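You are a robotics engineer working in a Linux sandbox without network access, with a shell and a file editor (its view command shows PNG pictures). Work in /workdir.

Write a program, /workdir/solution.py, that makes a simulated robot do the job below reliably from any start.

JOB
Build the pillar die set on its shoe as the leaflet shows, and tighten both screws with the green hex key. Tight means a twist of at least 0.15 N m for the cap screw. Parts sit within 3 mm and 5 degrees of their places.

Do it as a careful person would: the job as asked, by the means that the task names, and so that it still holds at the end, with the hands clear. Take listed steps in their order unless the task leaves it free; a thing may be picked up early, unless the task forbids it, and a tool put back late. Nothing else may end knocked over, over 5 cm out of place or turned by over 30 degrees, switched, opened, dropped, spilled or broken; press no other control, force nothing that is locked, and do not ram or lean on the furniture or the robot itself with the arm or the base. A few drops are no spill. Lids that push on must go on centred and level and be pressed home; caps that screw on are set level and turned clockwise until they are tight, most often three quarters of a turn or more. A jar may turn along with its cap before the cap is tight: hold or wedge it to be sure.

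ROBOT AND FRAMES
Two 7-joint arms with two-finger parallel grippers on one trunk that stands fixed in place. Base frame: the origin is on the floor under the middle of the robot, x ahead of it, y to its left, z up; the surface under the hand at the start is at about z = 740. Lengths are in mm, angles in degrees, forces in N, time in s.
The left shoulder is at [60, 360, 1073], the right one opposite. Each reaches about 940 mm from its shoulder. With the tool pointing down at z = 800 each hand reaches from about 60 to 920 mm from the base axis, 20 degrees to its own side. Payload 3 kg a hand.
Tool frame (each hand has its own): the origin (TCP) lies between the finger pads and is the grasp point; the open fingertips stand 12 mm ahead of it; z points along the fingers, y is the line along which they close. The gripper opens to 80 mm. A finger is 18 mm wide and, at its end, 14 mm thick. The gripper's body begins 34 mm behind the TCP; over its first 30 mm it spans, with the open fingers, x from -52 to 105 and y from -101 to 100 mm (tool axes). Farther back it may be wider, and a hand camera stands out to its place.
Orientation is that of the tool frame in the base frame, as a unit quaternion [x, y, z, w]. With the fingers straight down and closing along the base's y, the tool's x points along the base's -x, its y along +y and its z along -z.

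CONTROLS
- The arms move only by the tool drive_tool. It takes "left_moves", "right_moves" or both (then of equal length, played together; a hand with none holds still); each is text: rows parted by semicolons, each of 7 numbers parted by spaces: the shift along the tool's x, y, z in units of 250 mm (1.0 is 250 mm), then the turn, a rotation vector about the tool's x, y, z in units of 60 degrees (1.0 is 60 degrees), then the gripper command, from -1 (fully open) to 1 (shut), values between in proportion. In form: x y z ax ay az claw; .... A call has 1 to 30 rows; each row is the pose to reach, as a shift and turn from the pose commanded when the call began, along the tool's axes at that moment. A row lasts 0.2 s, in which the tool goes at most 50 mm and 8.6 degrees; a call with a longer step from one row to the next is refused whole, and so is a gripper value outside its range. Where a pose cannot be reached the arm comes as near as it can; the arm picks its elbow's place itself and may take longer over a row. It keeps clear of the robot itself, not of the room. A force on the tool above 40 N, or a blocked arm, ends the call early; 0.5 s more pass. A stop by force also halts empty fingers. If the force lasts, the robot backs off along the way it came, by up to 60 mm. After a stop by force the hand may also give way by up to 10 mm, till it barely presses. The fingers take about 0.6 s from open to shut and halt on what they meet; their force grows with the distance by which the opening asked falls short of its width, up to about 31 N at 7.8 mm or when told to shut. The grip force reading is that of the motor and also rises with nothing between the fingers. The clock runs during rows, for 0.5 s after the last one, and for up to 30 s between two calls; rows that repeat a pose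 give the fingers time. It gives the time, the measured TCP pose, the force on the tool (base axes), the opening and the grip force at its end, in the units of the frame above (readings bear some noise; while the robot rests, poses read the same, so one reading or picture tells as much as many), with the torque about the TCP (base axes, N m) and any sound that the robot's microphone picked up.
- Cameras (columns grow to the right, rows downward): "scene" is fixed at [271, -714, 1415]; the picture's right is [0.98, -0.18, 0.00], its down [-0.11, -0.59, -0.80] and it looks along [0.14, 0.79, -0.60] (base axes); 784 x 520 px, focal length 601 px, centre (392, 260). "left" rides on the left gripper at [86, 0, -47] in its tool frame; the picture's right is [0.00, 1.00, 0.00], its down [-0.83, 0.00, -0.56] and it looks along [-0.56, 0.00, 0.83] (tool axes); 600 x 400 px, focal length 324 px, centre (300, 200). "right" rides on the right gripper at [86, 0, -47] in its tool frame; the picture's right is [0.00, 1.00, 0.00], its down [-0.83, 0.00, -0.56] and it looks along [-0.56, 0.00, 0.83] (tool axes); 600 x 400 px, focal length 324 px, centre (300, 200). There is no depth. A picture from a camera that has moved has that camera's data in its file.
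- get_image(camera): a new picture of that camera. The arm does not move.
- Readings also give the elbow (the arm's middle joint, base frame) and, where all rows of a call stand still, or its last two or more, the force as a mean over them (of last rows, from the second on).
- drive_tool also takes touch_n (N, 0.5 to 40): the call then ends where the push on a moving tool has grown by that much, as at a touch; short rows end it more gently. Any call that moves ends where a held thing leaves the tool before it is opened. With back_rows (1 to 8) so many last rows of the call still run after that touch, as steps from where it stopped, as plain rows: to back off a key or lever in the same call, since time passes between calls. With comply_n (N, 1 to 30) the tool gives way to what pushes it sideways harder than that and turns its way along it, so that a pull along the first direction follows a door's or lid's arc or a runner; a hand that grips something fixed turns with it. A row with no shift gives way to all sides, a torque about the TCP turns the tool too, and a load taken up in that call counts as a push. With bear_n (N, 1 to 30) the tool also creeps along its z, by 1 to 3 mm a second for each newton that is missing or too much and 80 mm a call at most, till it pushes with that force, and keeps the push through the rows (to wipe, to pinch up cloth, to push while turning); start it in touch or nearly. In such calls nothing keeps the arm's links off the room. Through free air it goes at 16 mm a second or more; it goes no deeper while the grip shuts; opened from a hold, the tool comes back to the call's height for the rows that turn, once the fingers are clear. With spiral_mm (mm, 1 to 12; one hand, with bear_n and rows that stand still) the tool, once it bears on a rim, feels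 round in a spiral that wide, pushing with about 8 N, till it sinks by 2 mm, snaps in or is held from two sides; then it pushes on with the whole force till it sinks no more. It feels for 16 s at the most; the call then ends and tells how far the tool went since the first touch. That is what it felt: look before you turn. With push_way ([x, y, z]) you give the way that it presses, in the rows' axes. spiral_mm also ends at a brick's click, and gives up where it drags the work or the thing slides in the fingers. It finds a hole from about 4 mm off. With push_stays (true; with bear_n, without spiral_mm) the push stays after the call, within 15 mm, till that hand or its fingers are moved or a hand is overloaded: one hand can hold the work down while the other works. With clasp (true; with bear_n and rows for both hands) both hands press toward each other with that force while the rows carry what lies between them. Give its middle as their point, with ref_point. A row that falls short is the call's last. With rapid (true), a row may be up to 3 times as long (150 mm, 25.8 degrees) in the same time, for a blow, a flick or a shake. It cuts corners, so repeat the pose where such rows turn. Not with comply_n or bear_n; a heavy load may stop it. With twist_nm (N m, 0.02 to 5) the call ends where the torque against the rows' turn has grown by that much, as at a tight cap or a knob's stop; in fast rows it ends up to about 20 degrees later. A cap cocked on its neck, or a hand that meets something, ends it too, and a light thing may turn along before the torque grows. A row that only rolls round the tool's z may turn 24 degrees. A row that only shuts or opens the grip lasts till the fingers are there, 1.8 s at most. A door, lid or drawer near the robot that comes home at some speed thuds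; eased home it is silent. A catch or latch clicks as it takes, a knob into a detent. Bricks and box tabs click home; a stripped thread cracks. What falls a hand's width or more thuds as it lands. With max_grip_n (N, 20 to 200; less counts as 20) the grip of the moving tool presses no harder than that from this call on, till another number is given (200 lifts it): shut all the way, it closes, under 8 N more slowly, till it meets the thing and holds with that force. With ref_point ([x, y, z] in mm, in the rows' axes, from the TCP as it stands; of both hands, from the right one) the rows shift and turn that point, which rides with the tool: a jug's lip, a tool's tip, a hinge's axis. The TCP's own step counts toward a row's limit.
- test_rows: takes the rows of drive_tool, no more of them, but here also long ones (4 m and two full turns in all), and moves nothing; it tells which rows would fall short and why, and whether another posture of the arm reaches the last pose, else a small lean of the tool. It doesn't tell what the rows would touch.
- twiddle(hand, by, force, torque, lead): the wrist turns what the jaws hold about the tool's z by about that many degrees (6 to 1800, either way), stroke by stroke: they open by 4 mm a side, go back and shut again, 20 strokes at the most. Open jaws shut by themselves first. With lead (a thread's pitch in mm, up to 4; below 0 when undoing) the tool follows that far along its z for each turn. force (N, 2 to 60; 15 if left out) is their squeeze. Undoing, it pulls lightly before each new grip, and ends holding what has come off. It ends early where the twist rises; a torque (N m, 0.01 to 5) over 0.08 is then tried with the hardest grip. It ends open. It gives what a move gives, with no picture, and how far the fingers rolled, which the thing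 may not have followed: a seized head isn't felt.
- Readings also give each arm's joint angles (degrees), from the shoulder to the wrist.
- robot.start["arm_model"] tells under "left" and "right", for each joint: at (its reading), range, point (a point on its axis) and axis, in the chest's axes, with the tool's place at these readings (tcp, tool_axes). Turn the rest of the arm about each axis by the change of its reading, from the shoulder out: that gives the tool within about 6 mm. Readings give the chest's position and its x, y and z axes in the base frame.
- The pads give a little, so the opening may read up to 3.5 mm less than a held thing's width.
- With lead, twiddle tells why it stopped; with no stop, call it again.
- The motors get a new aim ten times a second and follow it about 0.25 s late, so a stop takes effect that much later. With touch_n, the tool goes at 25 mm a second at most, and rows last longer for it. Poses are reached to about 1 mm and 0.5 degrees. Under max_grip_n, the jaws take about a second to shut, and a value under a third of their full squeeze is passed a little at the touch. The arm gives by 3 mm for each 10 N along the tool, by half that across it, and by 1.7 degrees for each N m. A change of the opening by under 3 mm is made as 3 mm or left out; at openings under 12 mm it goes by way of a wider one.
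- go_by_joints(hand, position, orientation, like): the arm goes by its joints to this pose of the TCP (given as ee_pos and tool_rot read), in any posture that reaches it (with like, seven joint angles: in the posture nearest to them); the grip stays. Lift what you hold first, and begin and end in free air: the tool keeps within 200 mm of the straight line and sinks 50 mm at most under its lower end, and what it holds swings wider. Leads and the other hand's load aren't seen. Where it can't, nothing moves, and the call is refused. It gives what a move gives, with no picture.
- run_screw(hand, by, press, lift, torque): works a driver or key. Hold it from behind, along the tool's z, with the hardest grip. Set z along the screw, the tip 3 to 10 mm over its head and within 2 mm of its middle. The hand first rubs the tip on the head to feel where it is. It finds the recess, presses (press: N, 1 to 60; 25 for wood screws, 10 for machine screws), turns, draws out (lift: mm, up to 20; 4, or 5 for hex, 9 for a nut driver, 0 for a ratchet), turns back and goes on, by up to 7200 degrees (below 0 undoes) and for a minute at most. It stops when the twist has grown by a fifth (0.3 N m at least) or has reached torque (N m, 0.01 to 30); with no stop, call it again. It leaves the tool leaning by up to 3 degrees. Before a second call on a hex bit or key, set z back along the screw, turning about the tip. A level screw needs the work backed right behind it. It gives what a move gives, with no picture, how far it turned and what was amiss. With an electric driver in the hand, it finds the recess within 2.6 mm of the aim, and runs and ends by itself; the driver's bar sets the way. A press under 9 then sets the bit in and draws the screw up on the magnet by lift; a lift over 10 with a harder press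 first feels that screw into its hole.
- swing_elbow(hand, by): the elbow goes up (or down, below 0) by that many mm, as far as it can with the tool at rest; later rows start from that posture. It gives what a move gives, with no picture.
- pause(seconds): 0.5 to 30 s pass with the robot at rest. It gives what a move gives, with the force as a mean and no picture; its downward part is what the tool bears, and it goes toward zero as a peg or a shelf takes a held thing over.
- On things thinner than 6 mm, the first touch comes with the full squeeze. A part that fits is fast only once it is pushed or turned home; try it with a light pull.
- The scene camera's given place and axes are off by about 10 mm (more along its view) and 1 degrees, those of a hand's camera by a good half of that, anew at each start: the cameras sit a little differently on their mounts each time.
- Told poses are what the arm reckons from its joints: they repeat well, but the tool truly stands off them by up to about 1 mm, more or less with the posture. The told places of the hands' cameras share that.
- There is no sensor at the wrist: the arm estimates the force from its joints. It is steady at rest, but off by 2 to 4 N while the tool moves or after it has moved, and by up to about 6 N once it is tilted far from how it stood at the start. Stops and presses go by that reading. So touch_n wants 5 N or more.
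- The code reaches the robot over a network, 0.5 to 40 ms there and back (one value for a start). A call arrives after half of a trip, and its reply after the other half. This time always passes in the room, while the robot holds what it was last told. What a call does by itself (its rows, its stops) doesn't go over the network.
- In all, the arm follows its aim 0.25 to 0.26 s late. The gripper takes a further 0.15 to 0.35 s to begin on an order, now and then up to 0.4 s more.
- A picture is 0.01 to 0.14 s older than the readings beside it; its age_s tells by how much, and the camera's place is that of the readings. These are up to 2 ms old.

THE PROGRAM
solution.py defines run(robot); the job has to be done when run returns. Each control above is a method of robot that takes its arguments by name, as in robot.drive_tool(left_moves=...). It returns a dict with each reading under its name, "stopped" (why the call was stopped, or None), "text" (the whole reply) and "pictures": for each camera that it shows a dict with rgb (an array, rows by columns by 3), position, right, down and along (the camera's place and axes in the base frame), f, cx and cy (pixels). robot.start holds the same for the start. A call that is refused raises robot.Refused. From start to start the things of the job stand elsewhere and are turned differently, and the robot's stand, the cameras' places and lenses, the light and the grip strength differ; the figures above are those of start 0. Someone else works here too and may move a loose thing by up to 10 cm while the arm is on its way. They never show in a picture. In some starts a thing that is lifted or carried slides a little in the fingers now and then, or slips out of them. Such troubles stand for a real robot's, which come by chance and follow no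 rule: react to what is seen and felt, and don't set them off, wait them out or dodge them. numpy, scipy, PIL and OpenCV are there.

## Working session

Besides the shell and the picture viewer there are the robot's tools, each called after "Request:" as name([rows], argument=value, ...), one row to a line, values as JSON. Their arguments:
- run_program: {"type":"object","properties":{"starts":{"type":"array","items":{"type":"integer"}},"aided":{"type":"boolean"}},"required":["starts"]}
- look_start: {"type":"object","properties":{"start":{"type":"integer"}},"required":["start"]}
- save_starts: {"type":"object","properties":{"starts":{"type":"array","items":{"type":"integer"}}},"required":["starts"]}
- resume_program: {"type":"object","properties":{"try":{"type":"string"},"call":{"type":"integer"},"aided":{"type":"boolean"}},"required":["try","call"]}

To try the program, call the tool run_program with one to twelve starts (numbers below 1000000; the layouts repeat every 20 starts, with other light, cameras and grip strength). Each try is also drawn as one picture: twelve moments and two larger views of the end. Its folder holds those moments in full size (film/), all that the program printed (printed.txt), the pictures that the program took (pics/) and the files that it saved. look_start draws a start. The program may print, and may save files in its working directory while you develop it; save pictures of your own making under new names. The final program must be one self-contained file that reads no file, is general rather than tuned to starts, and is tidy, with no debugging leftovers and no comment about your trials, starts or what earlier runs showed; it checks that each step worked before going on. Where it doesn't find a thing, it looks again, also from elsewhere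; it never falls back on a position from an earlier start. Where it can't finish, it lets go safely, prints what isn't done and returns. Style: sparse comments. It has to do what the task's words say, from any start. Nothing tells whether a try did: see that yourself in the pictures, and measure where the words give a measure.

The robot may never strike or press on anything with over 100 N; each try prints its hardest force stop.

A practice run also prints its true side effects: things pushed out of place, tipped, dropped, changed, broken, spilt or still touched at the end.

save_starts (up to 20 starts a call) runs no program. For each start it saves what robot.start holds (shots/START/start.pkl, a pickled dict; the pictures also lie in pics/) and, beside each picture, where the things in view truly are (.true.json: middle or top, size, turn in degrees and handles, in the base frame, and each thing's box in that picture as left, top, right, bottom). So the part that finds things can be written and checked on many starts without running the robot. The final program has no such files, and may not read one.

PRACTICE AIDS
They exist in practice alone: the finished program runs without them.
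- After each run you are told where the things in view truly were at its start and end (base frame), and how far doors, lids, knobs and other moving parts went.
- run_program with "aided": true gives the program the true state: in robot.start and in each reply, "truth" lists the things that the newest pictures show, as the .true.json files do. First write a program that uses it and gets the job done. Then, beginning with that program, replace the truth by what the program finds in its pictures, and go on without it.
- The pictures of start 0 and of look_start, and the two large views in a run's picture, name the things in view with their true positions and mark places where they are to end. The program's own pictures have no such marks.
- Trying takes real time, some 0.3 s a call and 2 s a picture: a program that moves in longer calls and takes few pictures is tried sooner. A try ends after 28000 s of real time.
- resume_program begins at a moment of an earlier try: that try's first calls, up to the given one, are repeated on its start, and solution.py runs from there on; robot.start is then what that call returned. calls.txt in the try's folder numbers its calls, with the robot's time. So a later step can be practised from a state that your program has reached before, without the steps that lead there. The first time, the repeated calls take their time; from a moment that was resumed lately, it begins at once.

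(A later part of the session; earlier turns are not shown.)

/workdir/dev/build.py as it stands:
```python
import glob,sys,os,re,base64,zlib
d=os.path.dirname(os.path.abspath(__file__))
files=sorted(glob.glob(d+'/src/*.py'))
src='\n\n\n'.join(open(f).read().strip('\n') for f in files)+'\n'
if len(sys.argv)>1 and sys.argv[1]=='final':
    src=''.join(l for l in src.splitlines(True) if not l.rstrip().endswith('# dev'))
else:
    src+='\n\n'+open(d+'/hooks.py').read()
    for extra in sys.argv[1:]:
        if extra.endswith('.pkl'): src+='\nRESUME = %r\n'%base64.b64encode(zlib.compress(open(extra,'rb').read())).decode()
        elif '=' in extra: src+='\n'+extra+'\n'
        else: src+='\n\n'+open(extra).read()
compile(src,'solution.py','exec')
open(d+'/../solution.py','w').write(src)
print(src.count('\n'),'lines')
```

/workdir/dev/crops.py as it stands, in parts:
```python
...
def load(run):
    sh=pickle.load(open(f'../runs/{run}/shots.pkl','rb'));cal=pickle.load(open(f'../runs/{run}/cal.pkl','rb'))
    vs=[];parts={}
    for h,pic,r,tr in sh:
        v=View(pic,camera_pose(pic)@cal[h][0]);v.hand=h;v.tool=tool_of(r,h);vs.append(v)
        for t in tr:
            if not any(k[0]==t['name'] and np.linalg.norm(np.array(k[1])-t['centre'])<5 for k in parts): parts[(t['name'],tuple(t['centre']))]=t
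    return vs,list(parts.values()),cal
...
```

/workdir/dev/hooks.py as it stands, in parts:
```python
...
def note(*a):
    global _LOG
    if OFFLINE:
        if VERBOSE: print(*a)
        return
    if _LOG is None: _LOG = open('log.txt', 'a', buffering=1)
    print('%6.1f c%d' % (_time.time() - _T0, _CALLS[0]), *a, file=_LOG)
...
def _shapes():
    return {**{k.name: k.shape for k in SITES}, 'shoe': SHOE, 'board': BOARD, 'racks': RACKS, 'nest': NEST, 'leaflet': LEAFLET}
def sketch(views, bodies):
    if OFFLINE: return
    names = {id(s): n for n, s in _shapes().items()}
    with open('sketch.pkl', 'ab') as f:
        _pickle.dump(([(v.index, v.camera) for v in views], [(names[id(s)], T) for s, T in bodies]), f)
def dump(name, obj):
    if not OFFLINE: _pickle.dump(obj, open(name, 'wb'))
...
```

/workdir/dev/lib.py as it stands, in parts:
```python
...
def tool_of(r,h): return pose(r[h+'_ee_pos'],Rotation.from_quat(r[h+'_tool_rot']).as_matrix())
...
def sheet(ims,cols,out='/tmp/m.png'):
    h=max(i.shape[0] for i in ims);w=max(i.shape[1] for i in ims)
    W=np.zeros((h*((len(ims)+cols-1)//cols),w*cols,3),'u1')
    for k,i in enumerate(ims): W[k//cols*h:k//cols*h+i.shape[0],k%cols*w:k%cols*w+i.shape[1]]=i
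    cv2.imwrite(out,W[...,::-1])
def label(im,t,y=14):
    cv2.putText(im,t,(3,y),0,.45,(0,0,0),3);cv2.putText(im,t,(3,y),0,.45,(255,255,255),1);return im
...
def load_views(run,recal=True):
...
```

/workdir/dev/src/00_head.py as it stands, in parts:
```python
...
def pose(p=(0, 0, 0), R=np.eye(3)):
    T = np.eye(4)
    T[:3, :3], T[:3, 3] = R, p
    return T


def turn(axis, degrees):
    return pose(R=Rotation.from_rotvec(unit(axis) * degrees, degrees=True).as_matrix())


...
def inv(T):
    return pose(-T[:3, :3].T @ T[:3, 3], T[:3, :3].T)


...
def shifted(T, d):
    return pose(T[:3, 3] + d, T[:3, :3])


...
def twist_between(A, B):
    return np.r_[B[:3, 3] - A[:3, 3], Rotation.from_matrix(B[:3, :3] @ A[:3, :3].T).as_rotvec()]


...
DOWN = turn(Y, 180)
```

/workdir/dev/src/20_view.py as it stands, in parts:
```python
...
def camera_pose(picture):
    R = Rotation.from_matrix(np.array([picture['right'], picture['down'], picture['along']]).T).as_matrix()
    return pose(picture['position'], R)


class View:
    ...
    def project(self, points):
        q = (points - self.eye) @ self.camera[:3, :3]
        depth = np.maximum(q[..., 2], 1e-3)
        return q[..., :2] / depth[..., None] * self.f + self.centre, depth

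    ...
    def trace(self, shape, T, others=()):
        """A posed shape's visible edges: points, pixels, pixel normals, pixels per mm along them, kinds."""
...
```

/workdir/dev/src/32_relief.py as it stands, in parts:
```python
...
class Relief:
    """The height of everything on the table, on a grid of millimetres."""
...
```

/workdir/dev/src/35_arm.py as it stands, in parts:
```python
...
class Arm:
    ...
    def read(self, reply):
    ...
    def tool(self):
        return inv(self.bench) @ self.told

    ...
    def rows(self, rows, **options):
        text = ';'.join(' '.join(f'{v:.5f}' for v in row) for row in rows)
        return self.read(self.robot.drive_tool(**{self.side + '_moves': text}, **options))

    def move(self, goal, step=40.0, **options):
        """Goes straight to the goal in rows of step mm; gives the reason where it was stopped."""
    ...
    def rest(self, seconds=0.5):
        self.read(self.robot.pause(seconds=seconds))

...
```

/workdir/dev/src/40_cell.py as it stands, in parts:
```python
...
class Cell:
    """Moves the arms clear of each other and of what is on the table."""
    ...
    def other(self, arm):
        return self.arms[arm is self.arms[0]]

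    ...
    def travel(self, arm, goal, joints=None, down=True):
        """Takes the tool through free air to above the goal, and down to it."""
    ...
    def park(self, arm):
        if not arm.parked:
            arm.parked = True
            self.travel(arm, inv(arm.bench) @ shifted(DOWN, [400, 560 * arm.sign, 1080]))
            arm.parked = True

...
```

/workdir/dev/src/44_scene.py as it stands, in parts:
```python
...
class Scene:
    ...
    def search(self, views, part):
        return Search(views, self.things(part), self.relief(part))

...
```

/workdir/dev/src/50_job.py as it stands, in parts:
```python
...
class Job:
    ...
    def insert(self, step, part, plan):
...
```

Request:
run_program(starts=[0])

```text
start 0: the program ran to its end; ended at 354 s after 270 calls; force stops 0; side effects: none; picture: runs/010_start0/film.png
truly, at the start (base frame, mm): guide pillar middle [607.0, 272.0, 809.0], turned -90.0 degrees; dowel middle [607.0, 187.0, 775.0], turned -90.0 degrees; urethane spring middle [551.0, 255.0, 777.0], turned -169.0 degrees; guide bush middle [407.0, 268.0, 767.0], turned -123.0 degrees; guide pillar middle [607.0, 227.0, 809.0], turned -90.0 degrees; dowel middle [607.0, 153.0, 775.0], turned -90.0 degrees; urethane spring middle [487.0, 209.0, 777.0], turned 63.0 degrees; guide bush middle [565.0, 139.0, 767.0], turned -100.0 degrees; die plate middle [372.0, -14.0, 757.0], turned -104.0 degrees; die button middle [387.0, 90.0, 762.0], turned 75.0 degrees; stripper bridge middle [518.0, -290.0, 757.0], turned 58.0 degrees; blue top plate middle [597.0, 10.0, 759.0], turned -90.0 degrees; headed punch middle [387.0, -133.0, 774.0], turned -57.0 degrees; shank plate middle [432.0, -221.0, 771.0], turned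 -1.0 degrees; cap screw middle [616.0, 121.0, 757.0], turned -75.0 degrees; cap screw middle [627.0, -105.0, 757.0], turned -142.0 degrees
truly, at the end (base frame, mm): dowel middle [481.0, -17.0, 783.0], turned -124.0 degrees; dowel middle [481.0, 37.0, 783.0], turned -146.0 degrees; guide bush middle [565.0, 139.0, 767.0], turned -100.0 degrees; die plate middle [481.0, 11.0, 780.0], turned 90.0 degrees; stripper bridge middle [482.0, 10.0, 795.0], turned 91.0 degrees; blue top plate middle [597.0, 10.0, 759.0], turned -90.0 degrees; headed punch middle [387.0, -133.0, 774.0], turned -57.0 degrees; shank plate middle [432.0, -221.0, 771.0], turned -1.0 degrees; cap screw middle [627.0, -105.0, 757.0], turned -142.0 degrees; cloth middle [626.0, -670.0, 761.0], its own corners [[536.0, -755.0, 750.0], [536.0, -649.0, 747.0], [704.0, -665.0, 741.0], [638.0, -773.0, 746.0]], 23% lying open; green hex key middle [607.0, -252.0, 818.0], turned 0.0 degrees
```

```bash
cd /workdir/dev && cat > lg.sh <<'EOF'
#!/bin/bash
# lg.sh run [pattern]
grep -vE ' (left|right) t |picture|travel|adjust cams|racked|calibrated| board | leaflet ' /workdir/runs/$1/log.txt | sed -E 's/array//g; s/ +/ /g; s/\[ /[/g; s/ \]/]/g' | grep -E "${2:-.}" | cut -c1-${3:-230}
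EOF
chmod +x lg.sh; ./lg.sh 010_start0 | grep -v spot
cat > sk.py <<'EOF'
from lib import *
import lib
def sketches(run):
    out=[]
    with open(_d+'/../runs/'+run+'/sketch.pkl','rb') as f:
        while True:
            try: out.append(pickle.load(f))
            except EOFError: return out
from lib import _d,_shapes
if __name__=='__main__':
    run=sys.argv[1];vs={v.index:v for v in load_views(run)};S=_shapes();ims=[];sk=sketches(run)
    R=float(os.environ.get('R',55));N=int(os.environ.get('N',300))
    for k in map(int,sys.argv[2:]):
        cams,bodies=sk[k];B=[(S[n],T) for n,T in bodies]
        for i,c in cams:
            v=vs[i];v.camera=c;uv,d=v.project(B[0][1][:3,3]);r=min(R*v.f/d,200);sc=N/2/r
            im=cv2.resize(v.rgb.astype('u1'),None,fx=sc,fy=sc,interpolation=cv2.INTER_CUBIC)
            for j,(sh,T) in enumerate(B if not os.environ.get('RAW') else []):
                P,u,n,l,kk=v.trace(sh,T,B[:j]+B[j+1:])
                for q in u: cv2.circle(im,tuple(np.round(((q+0.5)*sc-0.5)*16).astype(int)),8,(0,255,0) if j==0 else (255,0,255),-1,cv2.LINE_AA,4)
            im=cv2.copyMakeBorder(im,N//2,N//2,N//2,N//2,cv2.BORDER_CONSTANT);c=np.clip((uv*sc).astype(int),0,np.array(im.shape[1::-1])-N)
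            ims.append(label(np.ascontiguousarray(im[c[1]:c[1]+N,c[0]:c[0]+N][::-1,::-1]),f'{k} v{i} {bodies[0][0]}'))
    sheet(ims,int(os.environ.get('C',4)));print(len(sk),'sketches')
EOF
python3 sk.py 010_start0 0 1 4 5 6 7 8 9
```

```text
 142.9 c59 CHECKPOINT 59 dowel on the left
 143.6 c59 PLAN dowel on the left [102.15 143.13 22.71] fit 1.2 l g0.8 w10 pick 1.0 0/ 60 o24 place 0.2 0/ -0 [-25 27 30] t0
 166.0 c64 sighted dowel 0.43 [0.13 0.01 -0.07 0.64 -0.21 -0.01]
 179.4 c72 gripped dowel want 10 got 9.4 off [0.03 0.58 -0.13]
 205.2 c81 in hand 0.58 [0.38 0.81 -0.97 0.05 -1.08 0.]
 206.0 c81 gauged [0.65, 0.38] [0.38 1.4 -1.21 0.14 -0.95 0.] guides []
 224.1 c85 lowered dowel on the left to 31.1 aim 30.3 F [-0. -0.2 0.2] stopped in row 8 (left hand): the force on the tool changed by as much as was asked; the commanded pose now lies on the row's line, as far along as the tool go
 235.6 c93 confirm dowel on the left 0.73 [-25.27 27.19 31.23] lean [-2.23 0.22] yaw -0.0 profile [(24, 0.59), (28, 0.63), (31, 0.73), (31, 0.7), (38, 0.58), (38, 0.57), (42, 0.52)]
 235.6 c93 CHECKPOINT 93 dowel on the right
 235.9 c93 PLAN dowel on the right [102.06 176.99 23.34] fit 1.8 l g0.8 w10 pick 1.2 18/ -45 o24 place 0.6 18/ -75 [-25 -27 30] t0
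 244.0 c99 sighted dowel 0.64 [-0.29 0.15 0.03 -0.22 -0.5 0.03]
 257.5 c107 gripped dowel want 10 got 9.4 off [-0.63 0.07 0.34]
 280.4 c117 in hand 0.59 [-1.52 0.3 0.12 -0.12 -0.14 -0.04]
 281.1 c117 gauged [0.4, 0.59] [-1.42 0.75 -0.7 0.1 -0.13 0.03] guides []
 291.5 c123 lowered dowel on the right to 43.3 aim 27.0 F [-1.6 -3.6 0.8] stopped in row 5 (left hand): the force on the tool changed by as much as was asked; the commanded pose now lies on the row's line, as far along as the tool
 297.0 c128 in hand 0.62 [-1.39 0.12 1.86 0.35 2.06 0.11]
 297.1 c128 gauged [0.32, 0.71] [-0.8 0.51 1.61 0.95 1.64 0.3] guides []
 309.4 c133 lowered dowel on the right to 29.3 aim 27.0 F [0.8 -6. 3.11] None off [0.3 -1.59]
 319.8 c141 confirm dowel on the right 0.7 [-25.02 -26.55 31.24] lean [-0.64 1.13] yaw -0.0 profile [(27, 0.66), (29, 0.68), (31, 0.68), (31, 0.7), (36, 0.55), (38, 0.52), (43, 0.48)]
 319.9 c141 CHECKPOINT 141 die plate
 320.7 c141 PLAN die plate [-132.95 -24.09 5.02] fit 3.2 r g1.1 w52 pick 2.9 -19/-106 o66 place 0.3 -6/ 90 [-25 0 28] t0
 331.8 c148 sighted die plate 0.72 [0.01 0.96 0.75 0.27 0.43 -0.09]
 341.5 c152 gripped die plate want 52 got 51.7 off [-0.42 0.1 -0.]
 361.8 c161 in hand 0.63 [-3.44 1. 0.15 -0.35 -0.06 0.04]
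 362.0 c161 gauged [0.56, 0.7] [-3.75 1.03 0.1 -0.56 -0.17 -0.] guides [([0.61, -0.03, -0.02, -0.04, -0.02, -0.]), ([0.12, -0.59, 0.07, 0.03, 0.43, -0.01])]
 368.2 c166 in hand 0.64 [0.21 0.11 0.09 0.48 0.01 -0.1]
 368.3 c166 gauged [0.59, 0.76] [0.1 0.15 0.2 0.21 -0.15 -0.08] guides [([-0.06, 0.09, -0. , -0.01, -0.01, -0.]), ([0.13, -0.74, 0. , 0.07, 0.54, -0.01])]
 374.1 c169 lowered die plate to 58.4 aim 25.0 F [0.1 0.8 -2.1] stopped in row 4 (right hand): the force on the tool changed by as much as was asked; the commanded pose now lies on the row's line, as far along as the tool got off 
 380.0 c174 in hand 0.67 [0.35 -0.18 -0.03 -0.01 2.37 0.16]
 380.1 c174 gauged [0.59, 0.75] [0.32 -0.34 -0.02 -0.1 2.21 0.15] guides [([-0.24, 0.1 , -0. , 0.01, 0.1 , 0.]), ([-0.08, -1.22, -0.04, 0.25, 0.05, -0.])]
 399.8 c179 lowered die plate to 28.7 aim 25.0 F [0.8 -0. -1.] stopped in row 16 (right hand): the force on the tool changed by as much as was asked; the commanded pose now lies on the row's line, as far along as the tool got off 
 411.0 c187 confirm die plate 0.72 [-24.49 -0.19 28.] lean [0.04 0.06] yaw -0.2 profile [(24, 0.31), (28, 0.59), (28, 0.72), (28, 0.72), (33, 0.29), (37, 0.23), (39, 0.23)]
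 411.1 c187 CHECKPOINT 187 die button
 412.7 c187 PLAN die button [-118.07 80.14 10.] fit 2.6 l g1.6 w22 pick 1.8 0/ 155 o36 place 0.8 0/-135 [-24 0 35] t0
 421.0 c192 sighted die button 0.64 [0.17 -0.49 0.14 -0.25 -1.64 0.]
 431.0 c199 gripped die button want 21.6 got 21.3 off [0.19 0.08 0.03]
 452.6 c208 in hand 0.61 [-2.17 0.84 0.24 -0.31 -0.18 -0.]
 452.7 c208 gauged [0.76, 0.43] [-1.64 0.63 0.28 -0.58 -0.41 -0.] guides [([0.31, 0.64, -0.24, -0.06, 0.38, 0.1])]
 464.4 c214 lowered die button to 43.8 aim 35.0 F [-1.3 0.5 -0.5] stopped in row 4 (left hand): the force on the tool changed by as much as was asked; the commanded pose now lies on the row's line, as far along as the tool got off
 471.6 c219 in hand 0.64 [-0.69 0.19 0.01 0.34 2.26 -0.01]
 471.7 c219 gauged [0.75, 0.53] [0.41 -0.18 -0.09 0.42 2.43 -0.01] guides [([0.02, 0.02, 0.02, -0.02, 0.09, 0.])]
 483.5 c224 lowered die button to 43.2 aim 35.0 F [-1. -0.9 -0.6] stopped in row 4 (left hand): the force on the tool changed by as much as was asked; the commanded pose now lies on the row's line, as far along as the tool got off
 510.4 c225 spiralled to 33.7 t: 295.9
left_ee_pos: [481.8, 11.6, 798.4]
left_tool_rot: [0.924, 0.382, -0.012, 0.004]
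left_force: [0.3, -1.8, -0.7]
left_mean force: [-2.15, -1.5, 4.43]
left_wrist_torque: [0.05, 0.12, 0.07]
left_width: 21.3
left_grasp_force: 31.1
left_joint angles: [26.9, 28.0, 11.5, 126.7, -9.0, 26.3, -89.9]
left_elbow: [248.1, 246.0, 1314.0]
right_ee_pos: [408.8, -122.3, 895.6]
right_tool_rot: [-0.473, 0.825, 0.155, 0.268]
right_force: [0.8, -0.4, 1.4]
right_mean force: [0.79, -0.29, 1.29]
right_wrist_torque: [-0.01, -0.13, 0.09]
right_width: 65.8
right_grasp_force: 0.0
right_joint angles: [4.5, -3.2, 34.6, 153.9, 112.7, 14.7, -129.2]
right_elbow: [106.2, -308.9, 1391.9]
left joints allow a turn about the tool's z of: [150.0, -250.0]
the left tool went since the first touch: [-1.1, -0.6, -9.3]
chest position: [-0.0, 0.0, 1073.0]
chest axes: [[1.0, 0.0, 0.0], [0.0, 1.0, 0.0], [0.0, 0.0, 1.0]]
stopped in row 2 (left hand): it sank and bears again, or is held from two sides; the commanded pose is now the measured one
 529.4 c233 confirm die button 0.64 [-24.2 1.11 32.18] lean [0.38 -1.34] yaw -0.1 profile [(26, 0.3), (29, 0.32), (32, 0.64), (35, 0.34), (37, 0.28), (41, 0.23), (43, 0.24)]
 529.5 c233 CHECKPOINT 233 stripper bridge
 531.9 c233 PLAN stripper bridge [12.76 -300.61 5.7] fit 1.4 r g0.7 w28 pick 1.0 -7/ 58 o42 place 0.4 6/ 90 [-25 -1 43] t0
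 539.4 c238 sighted stripper bridge 0.76 [-0.68 -0.86 -0.07 1.13 0.8 0.04]
 549.4 c244 gripped stripper bridge want 28 got 27.8 off [-0.05 0.08 0.03]
 574.9 c254 in hand 0.65 [0.57 0.98 -0.3 0.01 0.38 0.27]
 575.1 c254 gauged [0.5, 0.67] [0.43 0.82 -0.22 -0.82 0.29 -0.13] guides [([-0.32, -0.02, 0.05, 0.04, 0. , 0.]), ([0.7 , 0.56, 0. , -0.27, 0.92, -0.01])]
 603.3 c260 lowered stripper bridge to 43.2 aim 40.0 F [-0.9 0.3 1.1] stopped in row 11 (right hand): the force on the tool changed by as much as was asked; the commanded pose now lies on the row's line, as far along as the tool g
 615.8 c268 confirm stripper bridge 0.68 [-23.29 -0.34 43.44] lean [0.29 0.28] yaw 0.7 profile [(37, 0.26), (43, 0.65), (43, 0.68), (44, 0.55), (49, 0.25), (52, 0.25), (54, 0.18)]
 615.9 c268 CHECKPOINT 268 built
14 sketches
```

View /tmp/m.png

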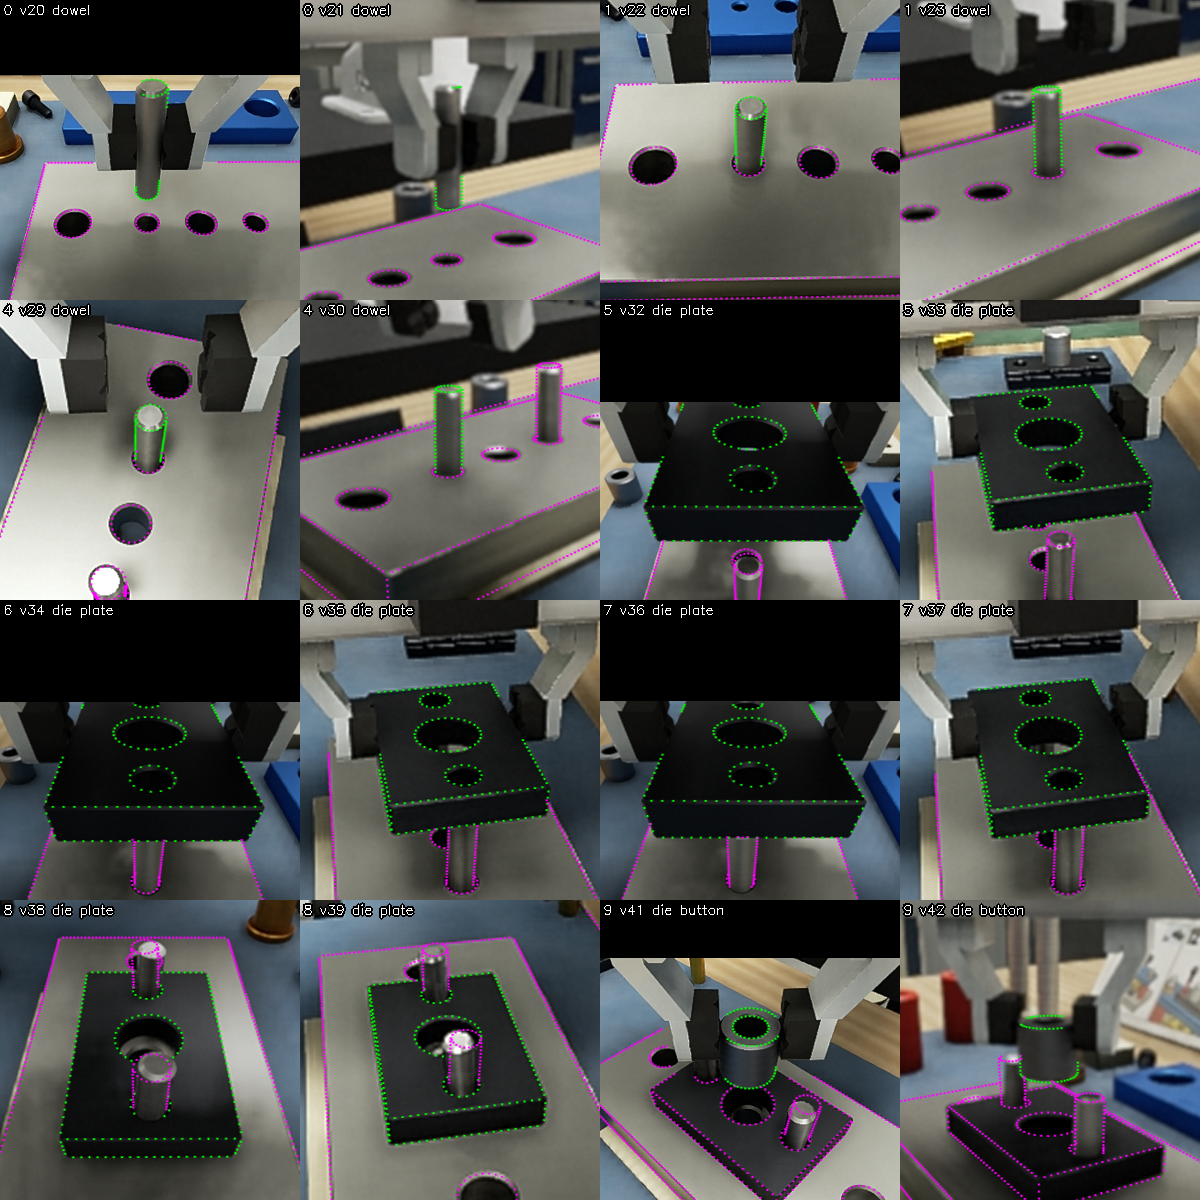

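```bash
cd /workdir/runs/010_start0 && sed -E 's/array//g; s/ +/ /g; s/\[ /[/g; s/ \]/]/g; s/ q \[[^]]*\]//' log.txt | awk '{c=substr($2,2)+0} (c>=112&&c<=134)||(c>=205&&c<=224)' | grep -E ' t |adjust' | cut -c1-175; sed -n '120,124p' calls.txt | cut -c1-300
```

```text
 272.7 c112 left t 167.7 at [-24.49 -27.24 77.46] F [-0.3 -1.5 0.2] w 9.4 
 273.8 c113 left t 168.7 at [-24.49 -27.24 77.66] F [-0.4 -1.5 0.2] w 9.4 
 278.6 c115 right t 172.2 at [94.16 -121.48 132.52] F [0.4 0.3 0.3] w 80.0 
 279.5 c116 right t 173.2 at [94.06 -121.68 132.32] F [0.4 0.1 0.1] w 80.0 
 281.1 c117 adjust cams [(25, ([0.16, -0.24, 0.19, -0.12, 0.1 , 0.18])), (26, ([0.2 , 0.85, 0.59, -0.02, -0. , 0.09]))]
 283.0 c118 left t 175.3 at [-25.99 -28.06 62.26] F [0. -0.4 -1.2] w 9.4 
 284.5 c119 left t 176.2 at [-26.49 -25.26 60.36] F [-0.2 -0.8 -1.9] w 9.4 
 285.3 c120 left t 177.2 at [-26.69 -26.46 60.36] F [-0.1 -0.8 -1.7] w 9.4 
 286.2 c121 left t 178.1 at [-25.39 -25.46 61.06] F [-0.4 -1.5 -1.3] w 9.4 
 287.1 c122 left t 179.0 at [-26.19 -25.96 59.76] F [-0.9 -1.3 -0.9] w 9.4 
 291.5 c123 left t 180.5 at [-25.89 -26.97 56.26] F [-1.6 -3.6 0.8] w 9.4 stopped in row 5 (left hand): the force on the tool changed by as much as was asked; the commanded po
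 293.4 c124 left t 181.5 at [-26.29 -24.56 61.26] F [-1. -1.9 0.] w 9.4 
 294.4 c125 left t 182.5 at [-26.29 -24.66 61.36] F [-0.9 -1.8 0.] w 9.4 
 296.2 c127 right t 183.5 at [94.06 -121.68 132.32] F [0.6 -0.3 0.3] w 80.0 
 297.1 c128 adjust cams [(27, ([0.35, 0.25, 0.07, -0.03, 0.17, 0.12])), (28, ([0.26, 0.8 , 0.54, -0.02, 0.01, 0.09]))]
 298.2 c129 left t 184.6 at [-27.29 -26.56 62.66] F [-0.4 -2. 0.1] w 9.4 
 299.8 c130 left t 185.5 at [-27.29 -25.56 62.56] F [-0.1 -2. 0.7] w 9.4 
 300.7 c131 left t 186.4 at [-26.99 -25.66 61.36] F [-0.1 -2. 0.7] w 9.4 
 301.6 c132 left t 187.3 at [-26.89 -25.46 62.26] F [-0.7 -1.6 0.4] w 9.4 
 309.4 c133 left t 189.8 at [-26.79 -26.99 43.96] F [0.8 -6. 3.11] w 9.4 
 313.2 c134 left t 191.3 at [-26.79 -27.09 43.86] F [-0.3 -2.7 -0.8] w 24.3 
 450.7 c206 right t 277.4 at [-97.97 -133.81 143.77] F [1. -0.3 0.8] w 65.8 
 451.8 c207 right t 278.4 at [-97.77 -134.01 143.77] F [1. -0.5 0.6] w 65.8 
 452.7 c208 adjust cams [(41, ([0.02, 0.08, -0.71, -0.03, 0.15, -0.11])), (42, ([0.43, -0.11, 0.63, 0.07, 0.11, 0.19]))]
 454.6 c209 left t 279.8 at [-25.49 0.34 61.92] F [0.5 -1.3 -0.6] w 21.3 
 455.8 c210 left t 280.7 at [-22.79 2.24 60.02] F [-0.8 -0.8 -0.6] w 21.3 
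 456.9 c211 left t 281.7 at [-23.09 1.34 59.62] F [-1. -0.8 -1.] w 21.3 
 457.9 c212 left t 282.6 at [-23.89 2.64 59.52] F [-1.2 -0.4 -1.3] w 21.3 
 459.1 c213 left t 283.5 at [-23.09 2.04 59.82] F [-1.5 -0.5 -0.1] w 21.3 
 464.4 c214 left t 284.8 at [-23.29 1.63 56.52] F [-1.3 0.5 -0.5] w 21.3 stopped in row 4 (left hand): the force on the tool changed by as much as was asked; the commanded pos
 467.4 c215 left t 285.7 at [-23.09 1.54 61.92] F [-0.3 -0.1 -1.5] w 21.3 
 468.8 c216 left t 286.7 at [-23.09 1.54 61.92] F [-0.4 -0. -1.5] w 21.3 
 470.8 c218 right t 287.7 at [-97.77 -133.91 143.77] F [1.1 -0.3 1.4] w 65.8 
 471.7 c219 adjust cams [(43, ([-0.15, 0.26, -0.94, -0.06, 0.12, -0.08])), (44, ([0.62, -0.15, 0.74, 0.06, 0.15, 0.19]))]
 473.1 c220 left t 288.8 at [-25.59 -0.16 59.82] F [0. 0.3 -1.3] w 21.3 
 474.2 c221 left t 289.7 at [-23.19 2.74 59.42] F [0.2 -0.4 -0.7] w 21.3 
 475.4 c222 left t 290.6 at [-22.99 1.94 59.02] F [-0.1 -0.4 -0.8] w 21.3 
 476.5 c223 left t 291.5 at [-23.09 1.84 59.82] F [-0.3 -0.6 -1.1] w 21.3 
 483.5 c224 left t 292.9 at [-23.39 1.13 55.82] F [-1. -0.9 -0.6] w 21.3 stopped in row 4 (left hand): the force on the tool changed by as much as was asked; the commanded pos
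120 177.2 s drive_tool
121 178.1 s drive_tool
122 179.0 s drive_tool
123 180.5 s drive_tool
124 181.5 s drive_tool
```

```bash
cd /workdir/dev && R=38 N=380 python3 sk.py 010_start0 2 3 9 10
```

```text
14 sketches
```

View /tmp/m.png

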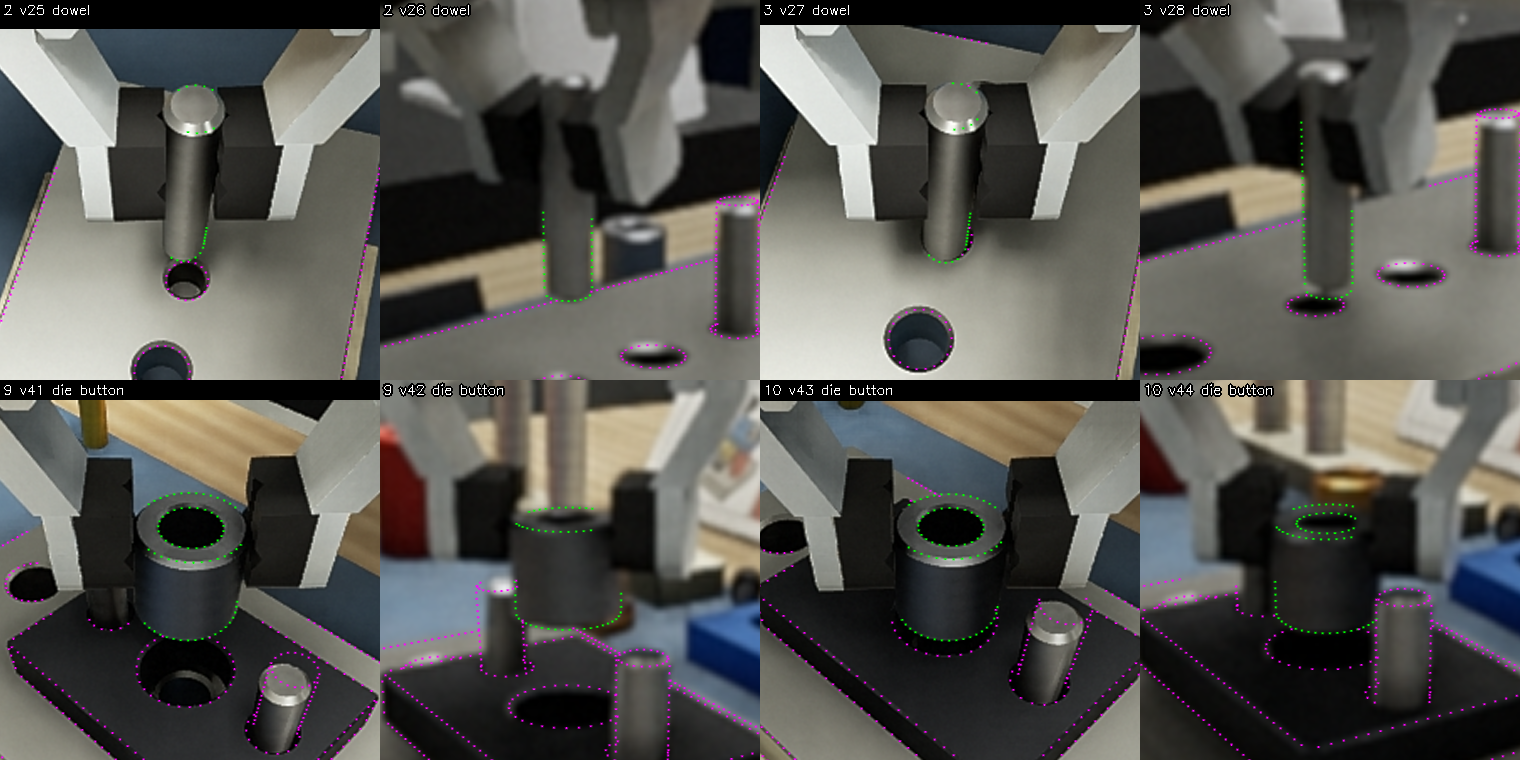

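```bash
cd /workdir/dev && cat > t_pos.py <<'EOF'
def run(robot):
    try:
        cell = Cell(robot); cell.relief = Relief([]); rng = np.random.default_rng(1); out = []
        for arm in cell.arms:
            cell.park(cell.other(arm))
            for yaw, tilt in ((0, 0), (-75, 18), (90, 0), (-120, -36)):
                for gain in (1.0, 0.6):
                    T = shifted(turn(Z, yaw * arm.sign) @ turn(Y, tilt) @ DOWN, [520, 0, 100])
                    cell.travel(arm, shifted(T, [*rng.normal(0, 2, 2), 40]))
                    arm.move(shifted(T, 20 * Z), 10)
                    errs = [twist_between(T, arm.tool)]
                    for k in range(5):
                        d = (T[:3, 3] - arm.tool[:3, 3]) * [gain, gain, 0] - 3 * Z
                        arm.rows([[*(d @ arm.tool[:3, :3]) / 250, 0, 0, 0, -1]])
                        errs.append(twist_between(T, arm.tool))
                    for dz in (5, 20):
                        arm.rows([[*(-dz * s * Z @ arm.tool[:3, :3]) / 250, 0, 0, 0, -1] for s in np.arange(1, dz / 2.5 + 1) / (dz / 2.5)], touch_n=7)
                        errs.append(twist_between(T, arm.tool))
                    errs = np.array(errs)
                    note('RES', arm.side[0], yaw, tilt, gain, ' '.join('%.1f,%.1f' % tuple(e[:2]) for e in errs), 'z', errs[[0, 5, 7], 2], 'rot', np.degrees(errs[[0, -1], 3:]).ravel())
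    except Exception:
        note(_tb.format_exc()); print('FAILED')
EOF
python3 build.py t_pos.py
```

```text
1810 lines
```

Request:
run_program(starts=[0])

```text
start 0: the program ran to its end; ended at 64 s after 57 calls; force stops 1, the hardest at 69 N; side effects: none; picture: runs/011_start0/film.png
truly, at the start (base frame, mm): guide pillar middle [607.0, 272.0, 809.0], turned -90.0 degrees; dowel middle [607.0, 187.0, 775.0], turned -90.0 degrees; urethane spring middle [551.0, 255.0, 777.0], turned -169.0 degrees; guide bush middle [407.0, 268.0, 767.0], turned -123.0 degrees; guide pillar middle [607.0, 227.0, 809.0], turned -90.0 degrees; dowel middle [607.0, 153.0, 775.0], turned -90.0 degrees; urethane spring middle [487.0, 209.0, 777.0], turned 63.0 degrees; guide bush middle [565.0, 139.0, 767.0], turned -100.0 degrees; die plate middle [372.0, -14.0, 757.0], turned -104.0 degrees; die button middle [387.0, 90.0, 762.0], turned 75.0 degrees; stripper bridge middle [518.0, -290.0, 757.0], turned 58.0 degrees; blue top plate middle [597.0, 10.0, 759.0], turned -90.0 degrees; headed punch middle [387.0, -133.0, 774.0], turned -57.0 degrees; shank plate middle [432.0, -221.0, 771.0], turned -1.0 degrees; cap screw middle [616.0, 121.0, 757.0], turned -75.0 degrees; cap screw middle [627.0, -105.0, 757.0], turned -142.0 degrees
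truly, at the end (base frame, mm): guide pillar middle [607.0, 272.0, 809.0], turned -90.0 degrees; dowel middle [607.0, 187.0, 775.0], turned -90.0 degrees; urethane spring middle [551.0, 255.0, 777.0], turned -169.0 degrees; guide bush middle [407.0, 268.0, 767.0], turned -123.0 degrees; guide pillar middle [607.0, 227.0, 809.0], turned -90.0 degrees; dowel middle [607.0, 153.0, 775.0], turned -90.0 degrees; urethane spring middle [487.0, 209.0, 777.0], turned 63.0 degrees; guide bush middle [565.0, 139.0, 767.0], turned -100.0 degrees; die button middle [387.0, 90.0, 762.0], turned 75.0 degrees; stripper bridge middle [518.0, -290.0, 757.0], turned 58.0 degrees; blue top plate middle [597.0, 10.0, 759.0], turned -90.0 degrees; headed punch middle [387.0, -133.0, 774.0], turned -57.0 degrees; shank plate middle [432.0, -221.0, 771.0], turned -1.0 degrees; cap screw middle [616.0, 121.0, 757.0], turned -75.0 degrees; cap screw middle [627.0, -105.0, 757.0], turned -142.0 degrees; die shoe middle [481.0, 10.0, 763.0], turned -90.0 degrees
FAILED
```

```bash
cd /workdir/dev; ./lg.sh 011_start0 'RES|Error|line'
```

```text
 12.9 c0 RES l 0 0 1.0 -0.4,0.2 0.4,-0.1 0.0,-0.2 -0.7,0.1 0.7,0.0 -0.2,0.3 -0.3,0.3 -0.5,-0.1 z [20. 5.3 -20.2] rot [-0.34 -0.23 -0.34 -0.34 -0.23 -0.34]
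 21.2 c0 RES l 0 0 0.6 -0.3,-0.7 -0.2,0.2 0.0,0.3 0.0,-0.7 0.2,0.2 0.0,0.2 0.1,0.1 -0.2,-0.3 z [20.3 5.7 -19.5] rot [0.11 0. 0.34 0.11 0. 0.34]
 30.3 c0 RES l -75 18 1.0 0.9,-0.3 -0.8,-0.1 0.4,0.7 0.2,-0.4 0.2,-0.2 0.0,-0.3 -0.4,-0.6 -0.4,-0.3 z [19.5 5. -20.4] rot [0.14 0.03 -0.02 0.14 0.03 -0.02]
 37.5 c0 RES l -75 18 0.6 0.0,-0.6 0.1,-0.7 -0.7,0.4 0.6,-0.1 0.4,-0.6 -0.2,0.0 -0.3,-0.3 -0.7,-0.1 z [19.8 4.6 -20.6] rot [0.14 0.03 -0.02 0.21 0.12 -0.01]
 50.3 c0 RES l 90 0 1.0 0.3,0.2 0.1,0.1 0.0,0.2 0.0,-0.4 0.0,-0.4 0.3,0.5 0.3,0.5 -0.2,0.2 z [20.1 4.8 -20.4] rot [-0.08 -0.08 -0.08 -0.08 -0.08 -0.08]
 59.1 c0 RES l 90 0 0.6 -0.5,-0.3 0.8,-0.3 -0.1,0.4 -0.4,0.1 0.6,-0.2 0.2,0.3 0.4,0.2 -0.2,-0.4 z [19.7 4.2 -20.5] rot [0.08 0.24 0.4 0.08 0.24 0.4]
 File "solution.py", line 1797, in run
```

```bash
cd /workdir/dev && tail -n 12 ../runs/011_start0/log.txt | grep -E ' t |travel' | cut -c1-200 | tail -3; cat > /tmp/t.py <<'EOF'
import sys,re;sys.path.insert(0,'/workdir/dev')
from lib import *
run='/workdir/runs/010_start0/'
L=open(run+'log.txt').read().splitlines();last={}
rs={}
with open(run+'views.pkl','rb') as f:
    while True:
        try: r=pickle.load(f);rs[r['index']]=r
        except EOFError: break
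D=[]
for l in L:
    m=re.search(r'(left|right) t \S+ at \[([^]]*)\]',l)
    if m: last[m[1]]=np.array(m[2].split(),float)
    m=re.search(r'picture (\d+) (\w+)',l)
    if m:
        r=rs[int(m[1])];D.append((inv(r['bench'])@r['told'])[:3,3]-last[m[2]])
print(np.array(D)[19:].T)
print({k:v for k,v in rs[30]['picture'].items() if k!='rgb'})
EOF
python3 /tmp/t.py
```

```text
  66.5 c0 left t 64.2 at [488.3  18.7  82.9] F [-0.9 -0.7 -1.5] w 80.0 q [ 64.  29. -30. 119.  43.  52.   8.] 
    cell.travel(arm, shifted(T, [*rng.normal(0, 2, 2), 40]))
  File "solution.py", line 1015, in travel
[[ 1.21  0.1   2.78  0.05  2.78 -0.24  0.1   2.66 -0.02  2.66  0.02  2.66  0.23  2.21  0.52  2.77  0.5   2.14  0.5   2.24  0.5   2.74  1.66  1.7   1.64  1.7   1.28  1.7   1.18  2.36  0.47  2.3
   0.47]
 [-0.68 -0.16  1.68  0.06  1.68  0.89  1.94  1.2   1.72  1.29  2.15  1.3   2.81  0.25  1.75  0.25  1.75  0.32  1.75 -0.17  1.65  0.96  2.25 -0.31  2.28 -0.31  2.15 -0.31 -0.29  0.37  1.41  0.22
   1.51]
 [ 0.13 -0.11 -0.8   0.05 -0.7   0.19  0.5  -0.8   0.13 -0.8   0.49 -0.7  -0.7  -0.27 -0.36  0.26 -0.36 -0.13 -0.37 -0.15 -0.27  0.3   0.03 -1.24  0.37 -1.24  0.07 -1.14 -0.14 -0.12 -0.66  0.05
  -0.67]]
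{'position': array([ 676. , -171.3,  870.9]), 'right': array([-0.64, -0.77,  0.  ]), 'down': array([-0.26,  0.22,  0.94]), 'along': array([-0.72,  0.61, -0.33]), 'f': 324.5, 'cx': 300.0, 'cy': 200.0, 'age_s': 0.037}
```

```bash
cd /workdir/dev && cat > t_pos.py <<'EOF'
def run(robot):
    try:
        cell = Cell(robot); out = []
        for arm in cell.arms:
            cell.park(cell.other(arm))
            out.append((arm.side, None, {k: v for k, v in robot.start.items() if k != 'pictures'}, {**robot.start['pictures'][arm.side], 'rgb': None}))
            for yaw, tilt in ((0, 0), (-75, 18), (90, 0), (-120, -36), (160, 0), (45, 30), (-30, -25)):
                T = shifted(turn(Z, yaw * arm.sign) @ turn(Y, tilt) @ DOWN, [450, 0, 290])
                try: cell.travel(arm, T)
                except Trouble: continue
                for k in range(3):
                    if k:
                        arm.rows([[*(-4 * Z @ T[:3, :3]) / 250, 0, 0, 0, -1]]); T = shifted(T, -4 * Z)
                    arm.rest()
                    r = robot.get_image(camera=arm.side)
                    out.append((arm.side, arm.bench @ T, {k: v for k, v in r.items() if k != 'pictures'}, {**r['pictures'][arm.side], 'rgb': None}, arm.told))
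        dump('pos.pkl', out)
    except Exception:
        note(_tb.format_exc()); print('FAILED')
EOF
python3 build.py t_pos.py
```

```text
1807 lines
```

Request:
run_program(starts=[0])

```text
start 0: the program ran to its end; ended at 118 s after 130 calls; force stops 0; side effects: none; picture: runs/012_start0/film.png
truly, at the start (base frame, mm): guide pillar middle [607.0, 272.0, 809.0], turned -90.0 degrees; dowel middle [607.0, 187.0, 775.0], turned -90.0 degrees; urethane spring middle [551.0, 255.0, 777.0], turned -169.0 degrees; guide bush middle [407.0, 268.0, 767.0], turned -123.0 degrees; guide pillar middle [607.0, 227.0, 809.0], turned -90.0 degrees; dowel middle [607.0, 153.0, 775.0], turned -90.0 degrees; urethane spring middle [487.0, 209.0, 777.0], turned 63.0 degrees; guide bush middle [565.0, 139.0, 767.0], turned -100.0 degrees; die plate middle [372.0, -14.0, 757.0], turned -104.0 degrees; die button middle [387.0, 90.0, 762.0], turned 75.0 degrees; stripper bridge middle [518.0, -290.0, 757.0], turned 58.0 degrees; blue top plate middle [597.0, 10.0, 759.0], turned -90.0 degrees; headed punch middle [387.0, -133.0, 774.0], turned -57.0 degrees; shank plate middle [432.0, -221.0, 771.0], turned -1.0 degrees; cap screw middle [616.0, 121.0, 757.0], turned -75.0 degrees; cap screw middle [627.0, -105.0, 757.0], turned -142.0 degrees
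truly, at the end (base frame, mm): guide pillar middle [607.0, 272.0, 809.0], turned -90.0 degrees; dowel middle [607.0, 187.0, 775.0], turned -90.0 degrees; urethane spring middle [551.0, 255.0, 777.0], turned -169.0 degrees; guide bush middle [407.0, 268.0, 767.0], turned -123.0 degrees; guide pillar middle [607.0, 227.0, 809.0], turned -90.0 degrees; dowel middle [607.0, 153.0, 775.0], turned -90.0 degrees; urethane spring middle [487.0, 209.0, 777.0], turned 63.0 degrees; guide bush middle [565.0, 139.0, 767.0], turned -100.0 degrees; die plate middle [372.0, -14.0, 757.0], turned -104.0 degrees; die button middle [387.0, 90.0, 762.0], turned 75.0 degrees; stripper bridge middle [518.0, -290.0, 757.0], turned 58.0 degrees; blue top plate middle [597.0, 10.0, 759.0], turned -90.0 degrees; headed punch middle [387.0, -133.0, 774.0], turned -57.0 degrees; shank plate middle [432.0, -221.0, 771.0], turned -1.0 degrees; cap screw middle [616.0, 121.0, 757.0], turned -75.0 degrees; cap screw middle [627.0, -105.0, 757.0], turned -142.0 degrees
```

```bash
cd /workdir/dev && cat > /tmp/t.py <<'EOF'
import sys,re;sys.path.insert(0,'/workdir/dev')
from lib import *
out=pickle.load(open('/workdir/runs/012_start0/pos.pkl','rb'))
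K=np.array([1,1,1,57.3,57.3,57.3])
NOM=pose([86,0,-47],np.array([[0,1,0],[-0.83,0,-0.56],[-0.56,0,0.83]]).T/np.array([1,np.hypot(.83,.56),np.hypot(.83,.56)]))
print(repr(out[4][3]['right'].tolist()),out[4][3]['position'].tolist(),[k for k in out[4][2]][:8])
for o in out:
    side,T,r,p=o[:4];C=camera_pose(p)
    R=o[4] if T is not None else tool_of(r,side)
    if T is None: T=R
    print(side[0],'read-cmd',twist_between(T,R)*K,'lens(read)',twist_between(NOM,inv(R)@C)*K,'lens(cmd)',twist_between(NOM,inv(T)@C)*K)
EOF
python3 /tmp/t.py | sed -E 's/ +/ /g' | head -30
```

```text
[0.9667, 0.2558, -0.0001] [433.9, 65.2, 1114.4] ['stopped', 'text', 'taken']
l read-cmd [0. 0. 0. 0. 0. 0.] lens(read) [-1.4 0.8 -0.9 -0.07 -0.21 0.08] lens(cmd) [-1.4 0.8 -0.9 -0.07 -0.21 0.08]
l read-cmd [ 0.1 0.2 -0.3 0.11 0.11 0. ] lens(read) [-1.5 0.5 -0.83 -0.01 -0.2 0.08] lens(cmd) [-1.7 0.6 -0.7 -0.13 -0.08 0.08]
l read-cmd [ 0. -0.1 0.3 0.11 0.11 0. ] lens(read) [-1.5 0.9 -0.83 -0.02 -0.16 0.08] lens(cmd) [-1.6 0.7 -1.3 -0.13 -0.05 0.08]
l read-cmd [ 0.1 -0. -0.3 0.11 0.11 0. ] lens(read) [-1.5 0.7 -1.23 -0.01 -0.19 0.08] lens(cmd) [-1.7 0.6 -1.1 -0.12 -0.08 0.08]
l read-cmd [-0.2 -0.1 0. -0.03 0.02 -0.1 ] lens(read) [ 0.26 1.38 -1.13 -0.04 -0.14 0.06] lens(cmd) [ 0.23 1.32 -1.11 -0.05 -0.17 0.17]
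l read-cmd [-0.3 -0.2 -0.1 -0.03 0.02 -0.1 ] lens(read) [ 0.51 1.14 -1.05 -0.04 -0.16 0.03] lens(cmd) [ 0.39 0.96 -0.95 -0.04 -0.18 0.14]
l read-cmd [-0.2 -0.1 -0.2 -0.03 0.02 -0.1 ] lens(read) [ 0.22 1.41 -0.72 -0.03 -0.13 0.05] lens(cmd) [ 0.14 1.35 -0.51 -0.03 -0.16 0.15]
l read-cmd [-0.3 -0. 0. -0.08 -0.08 0.08] lens(read) [-0.83 -1.25 -1.08 0.05 -0.22 0.09] lens(cmd) [-0.9 -1. -1.2 0.13 -0.14 0.01]
l read-cmd [ 0. -0.1 -0.1 -0.08 -0.08 0.08] lens(read) [-1.13 -0.95 -1.18 0.04 -0.23 0.11] lens(cmd) [-1.1 -1. -1.2 0.12 -0.15 0.02]
l read-cmd [ 0. 0. -0.2 -0.08 -0.08 0.08] lens(read) [-0.83 -1.15 -1.18 0.06 -0.22 0.09] lens(cmd) [-0.9 -1.2 -1.1 0.14 -0.14 0.01]
l read-cmd [ 0.3 0.2 0. -0.01 0.23 0.19] lens(read) [ 0.47 0.96 -1.39 0.14 -0.16 0.1 ] lens(cmd) [ 0.84 0.75 -1.39 0.18 -0.29 -0.17]
l read-cmd [ 0.3 -0. 0.2 -0.01 0.23 0.19] lens(read) [ 0.24 0.95 -1.71 0.12 -0.13 0.11] lens(cmd) [ 0.35 0.85 -1.77 0.17 -0.26 -0.16]
l read-cmd [ 0.1 0.1 -0.2 -0.02 0.19 0.04] lens(read) [ 0.5 0.63 -1.88 0.09 -0.15 -0.05] lens(cmd) [ 0.83 0.56 -1.62 0.19 -0.27 -0.17]
l read-cmd [-0.2 -0. 0.7 0.34 -0.06 0.19] lens(read) [ 0.7 -1.13 -0.98 0.02 -0.27 0.1 ] lens(cmd) [ 0.55 -1.07 -1.6 0.36 -0.33 -0.09]
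l read-cmd [ 0.1 -0.2 0.1 0.34 -0.06 0.19] lens(read) [ 0.6 -1.1 -0.68 0. -0.27 0.1 ] lens(cmd) [ 0.81 -0.95 -0.7 0.34 -0.33 -0.09]
l read-cmd [ 0.1 -0.1 -0.1 0.34 -0.06 0.19] lens(read) [ 0.51 -1.06 -0.78 -0. -0.27 0.09] lens(cmd) [ 0.68 -1.01 -0.6 0.34 -0.33 -0.11]
l read-cmd [ 0.1 0. -0.1 -0.3 0.11 -0.02] lens(read) [-1.08 -0.35 -1.36 -0.14 -0.31 0.05] lens(cmd) [-1.44 -0.21 -1.75 -0.03 -0.02 0.13]
l read-cmd [ 0.4 0.1 0. -0.3 0.11 -0.02] lens(read) [-0.89 -0.28 -1.26 -0.14 -0.27 0.07] lens(cmd) [-1.45 -0.28 -1.87 -0.03 0.02 0.15]
l read-cmd [ 0.4 0.1 -0.3 -0.3 0.11 -0.02] lens(read) [-0.91 -0.14 -1.5 -0.14 -0.28 0.07] lens(cmd) [-1.62 -0.14 -1.85 -0.03 0.02 0.15]
l read-cmd [ 0.1 0.4 -0.3 -0.26 -0.04 0.03] lens(read) [-1.5 1.24 -0.99 -0.03 -0.13 0.16] lens(cmd) [-1.13 1.61 -0.52 0.14 -0.29 0.05]
l read-cmd [ 0.2 0.4 0.1 -0.2 0.06 -0.08] lens(read) [-1.06 1.09 -0.43 -0.1 -0.26 0.06] lens(cmd) [-1.04 1.7 -0.45 0.12 -0.31 0.05]
l read-cmd [ 0.1 0.3 0.2 -0.2 0.06 -0.08] lens(read) [-0.8 1.26 -0.11 -0.1 -0.24 0.06] lens(cmd) [-0.79 1.74 -0.24 0.12 -0.29 0.04]
r read-cmd [0. 0. 0. 0. 0. 0.] lens(read) [-1.4 1.2 0.1 -0.05 -0.2 0.09] lens(cmd) [-1.4 1.2 0.1 -0.05 -0.2 0.09]
r read-cmd [ 0.1 -0.4 0.3 -0. 0. 0.11] lens(read) [-1.3 1.27 0.1 -0.1 -0.17 0.08] lens(cmd) [-1.4 0.7 -0.2 -0.1 -0.17 -0.03]
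r read-cmd [ 0.3 -0.3 0. -0. 0. 0.11] lens(read) [-1.1 1.27 0.3 -0.1 -0.18 0.07] lens(cmd) [-1.4 0.8 0.3 -0.1 -0.18 -0.05]
r read-cmd [ 0.1 -0.3 0.2 -0. 0. 0.11] lens(read) [-1.5 1.27 0.3 -0.12 -0.17 0.07] lens(cmd) [-1.6 0.8 0.1 -0.12 -0.17 -0.05]
r read-cmd [-0.5 -0.2 -0.5 -0.01 -0.17 -0.12] lens(read) [-2.1 -0.71 -0.65 -0.01 -0.2 0.12] lens(cmd) [-1.91 0.06 -0.02 0.11 -0.23 0.29]
r read-cmd [-0.6 0.2 0.3 -0.1 -0.24 -0.11] lens(read) [-1.62 -0.84 -0.2 -0.07 -0.28 0.12] lens(cmd) [-1.58 0.23 -0.54 0.14 -0.25 0.29]
r read-cmd [-0.6 0.1 -0.1 -0.1 -0.24 -0.11] lens(read) [-1.85 -0.86 -0.48 -0.09 -0.28 0.13] lens(cmd) [-1.85 0.19 -0.42 0.13 -0.25 0.31]
```

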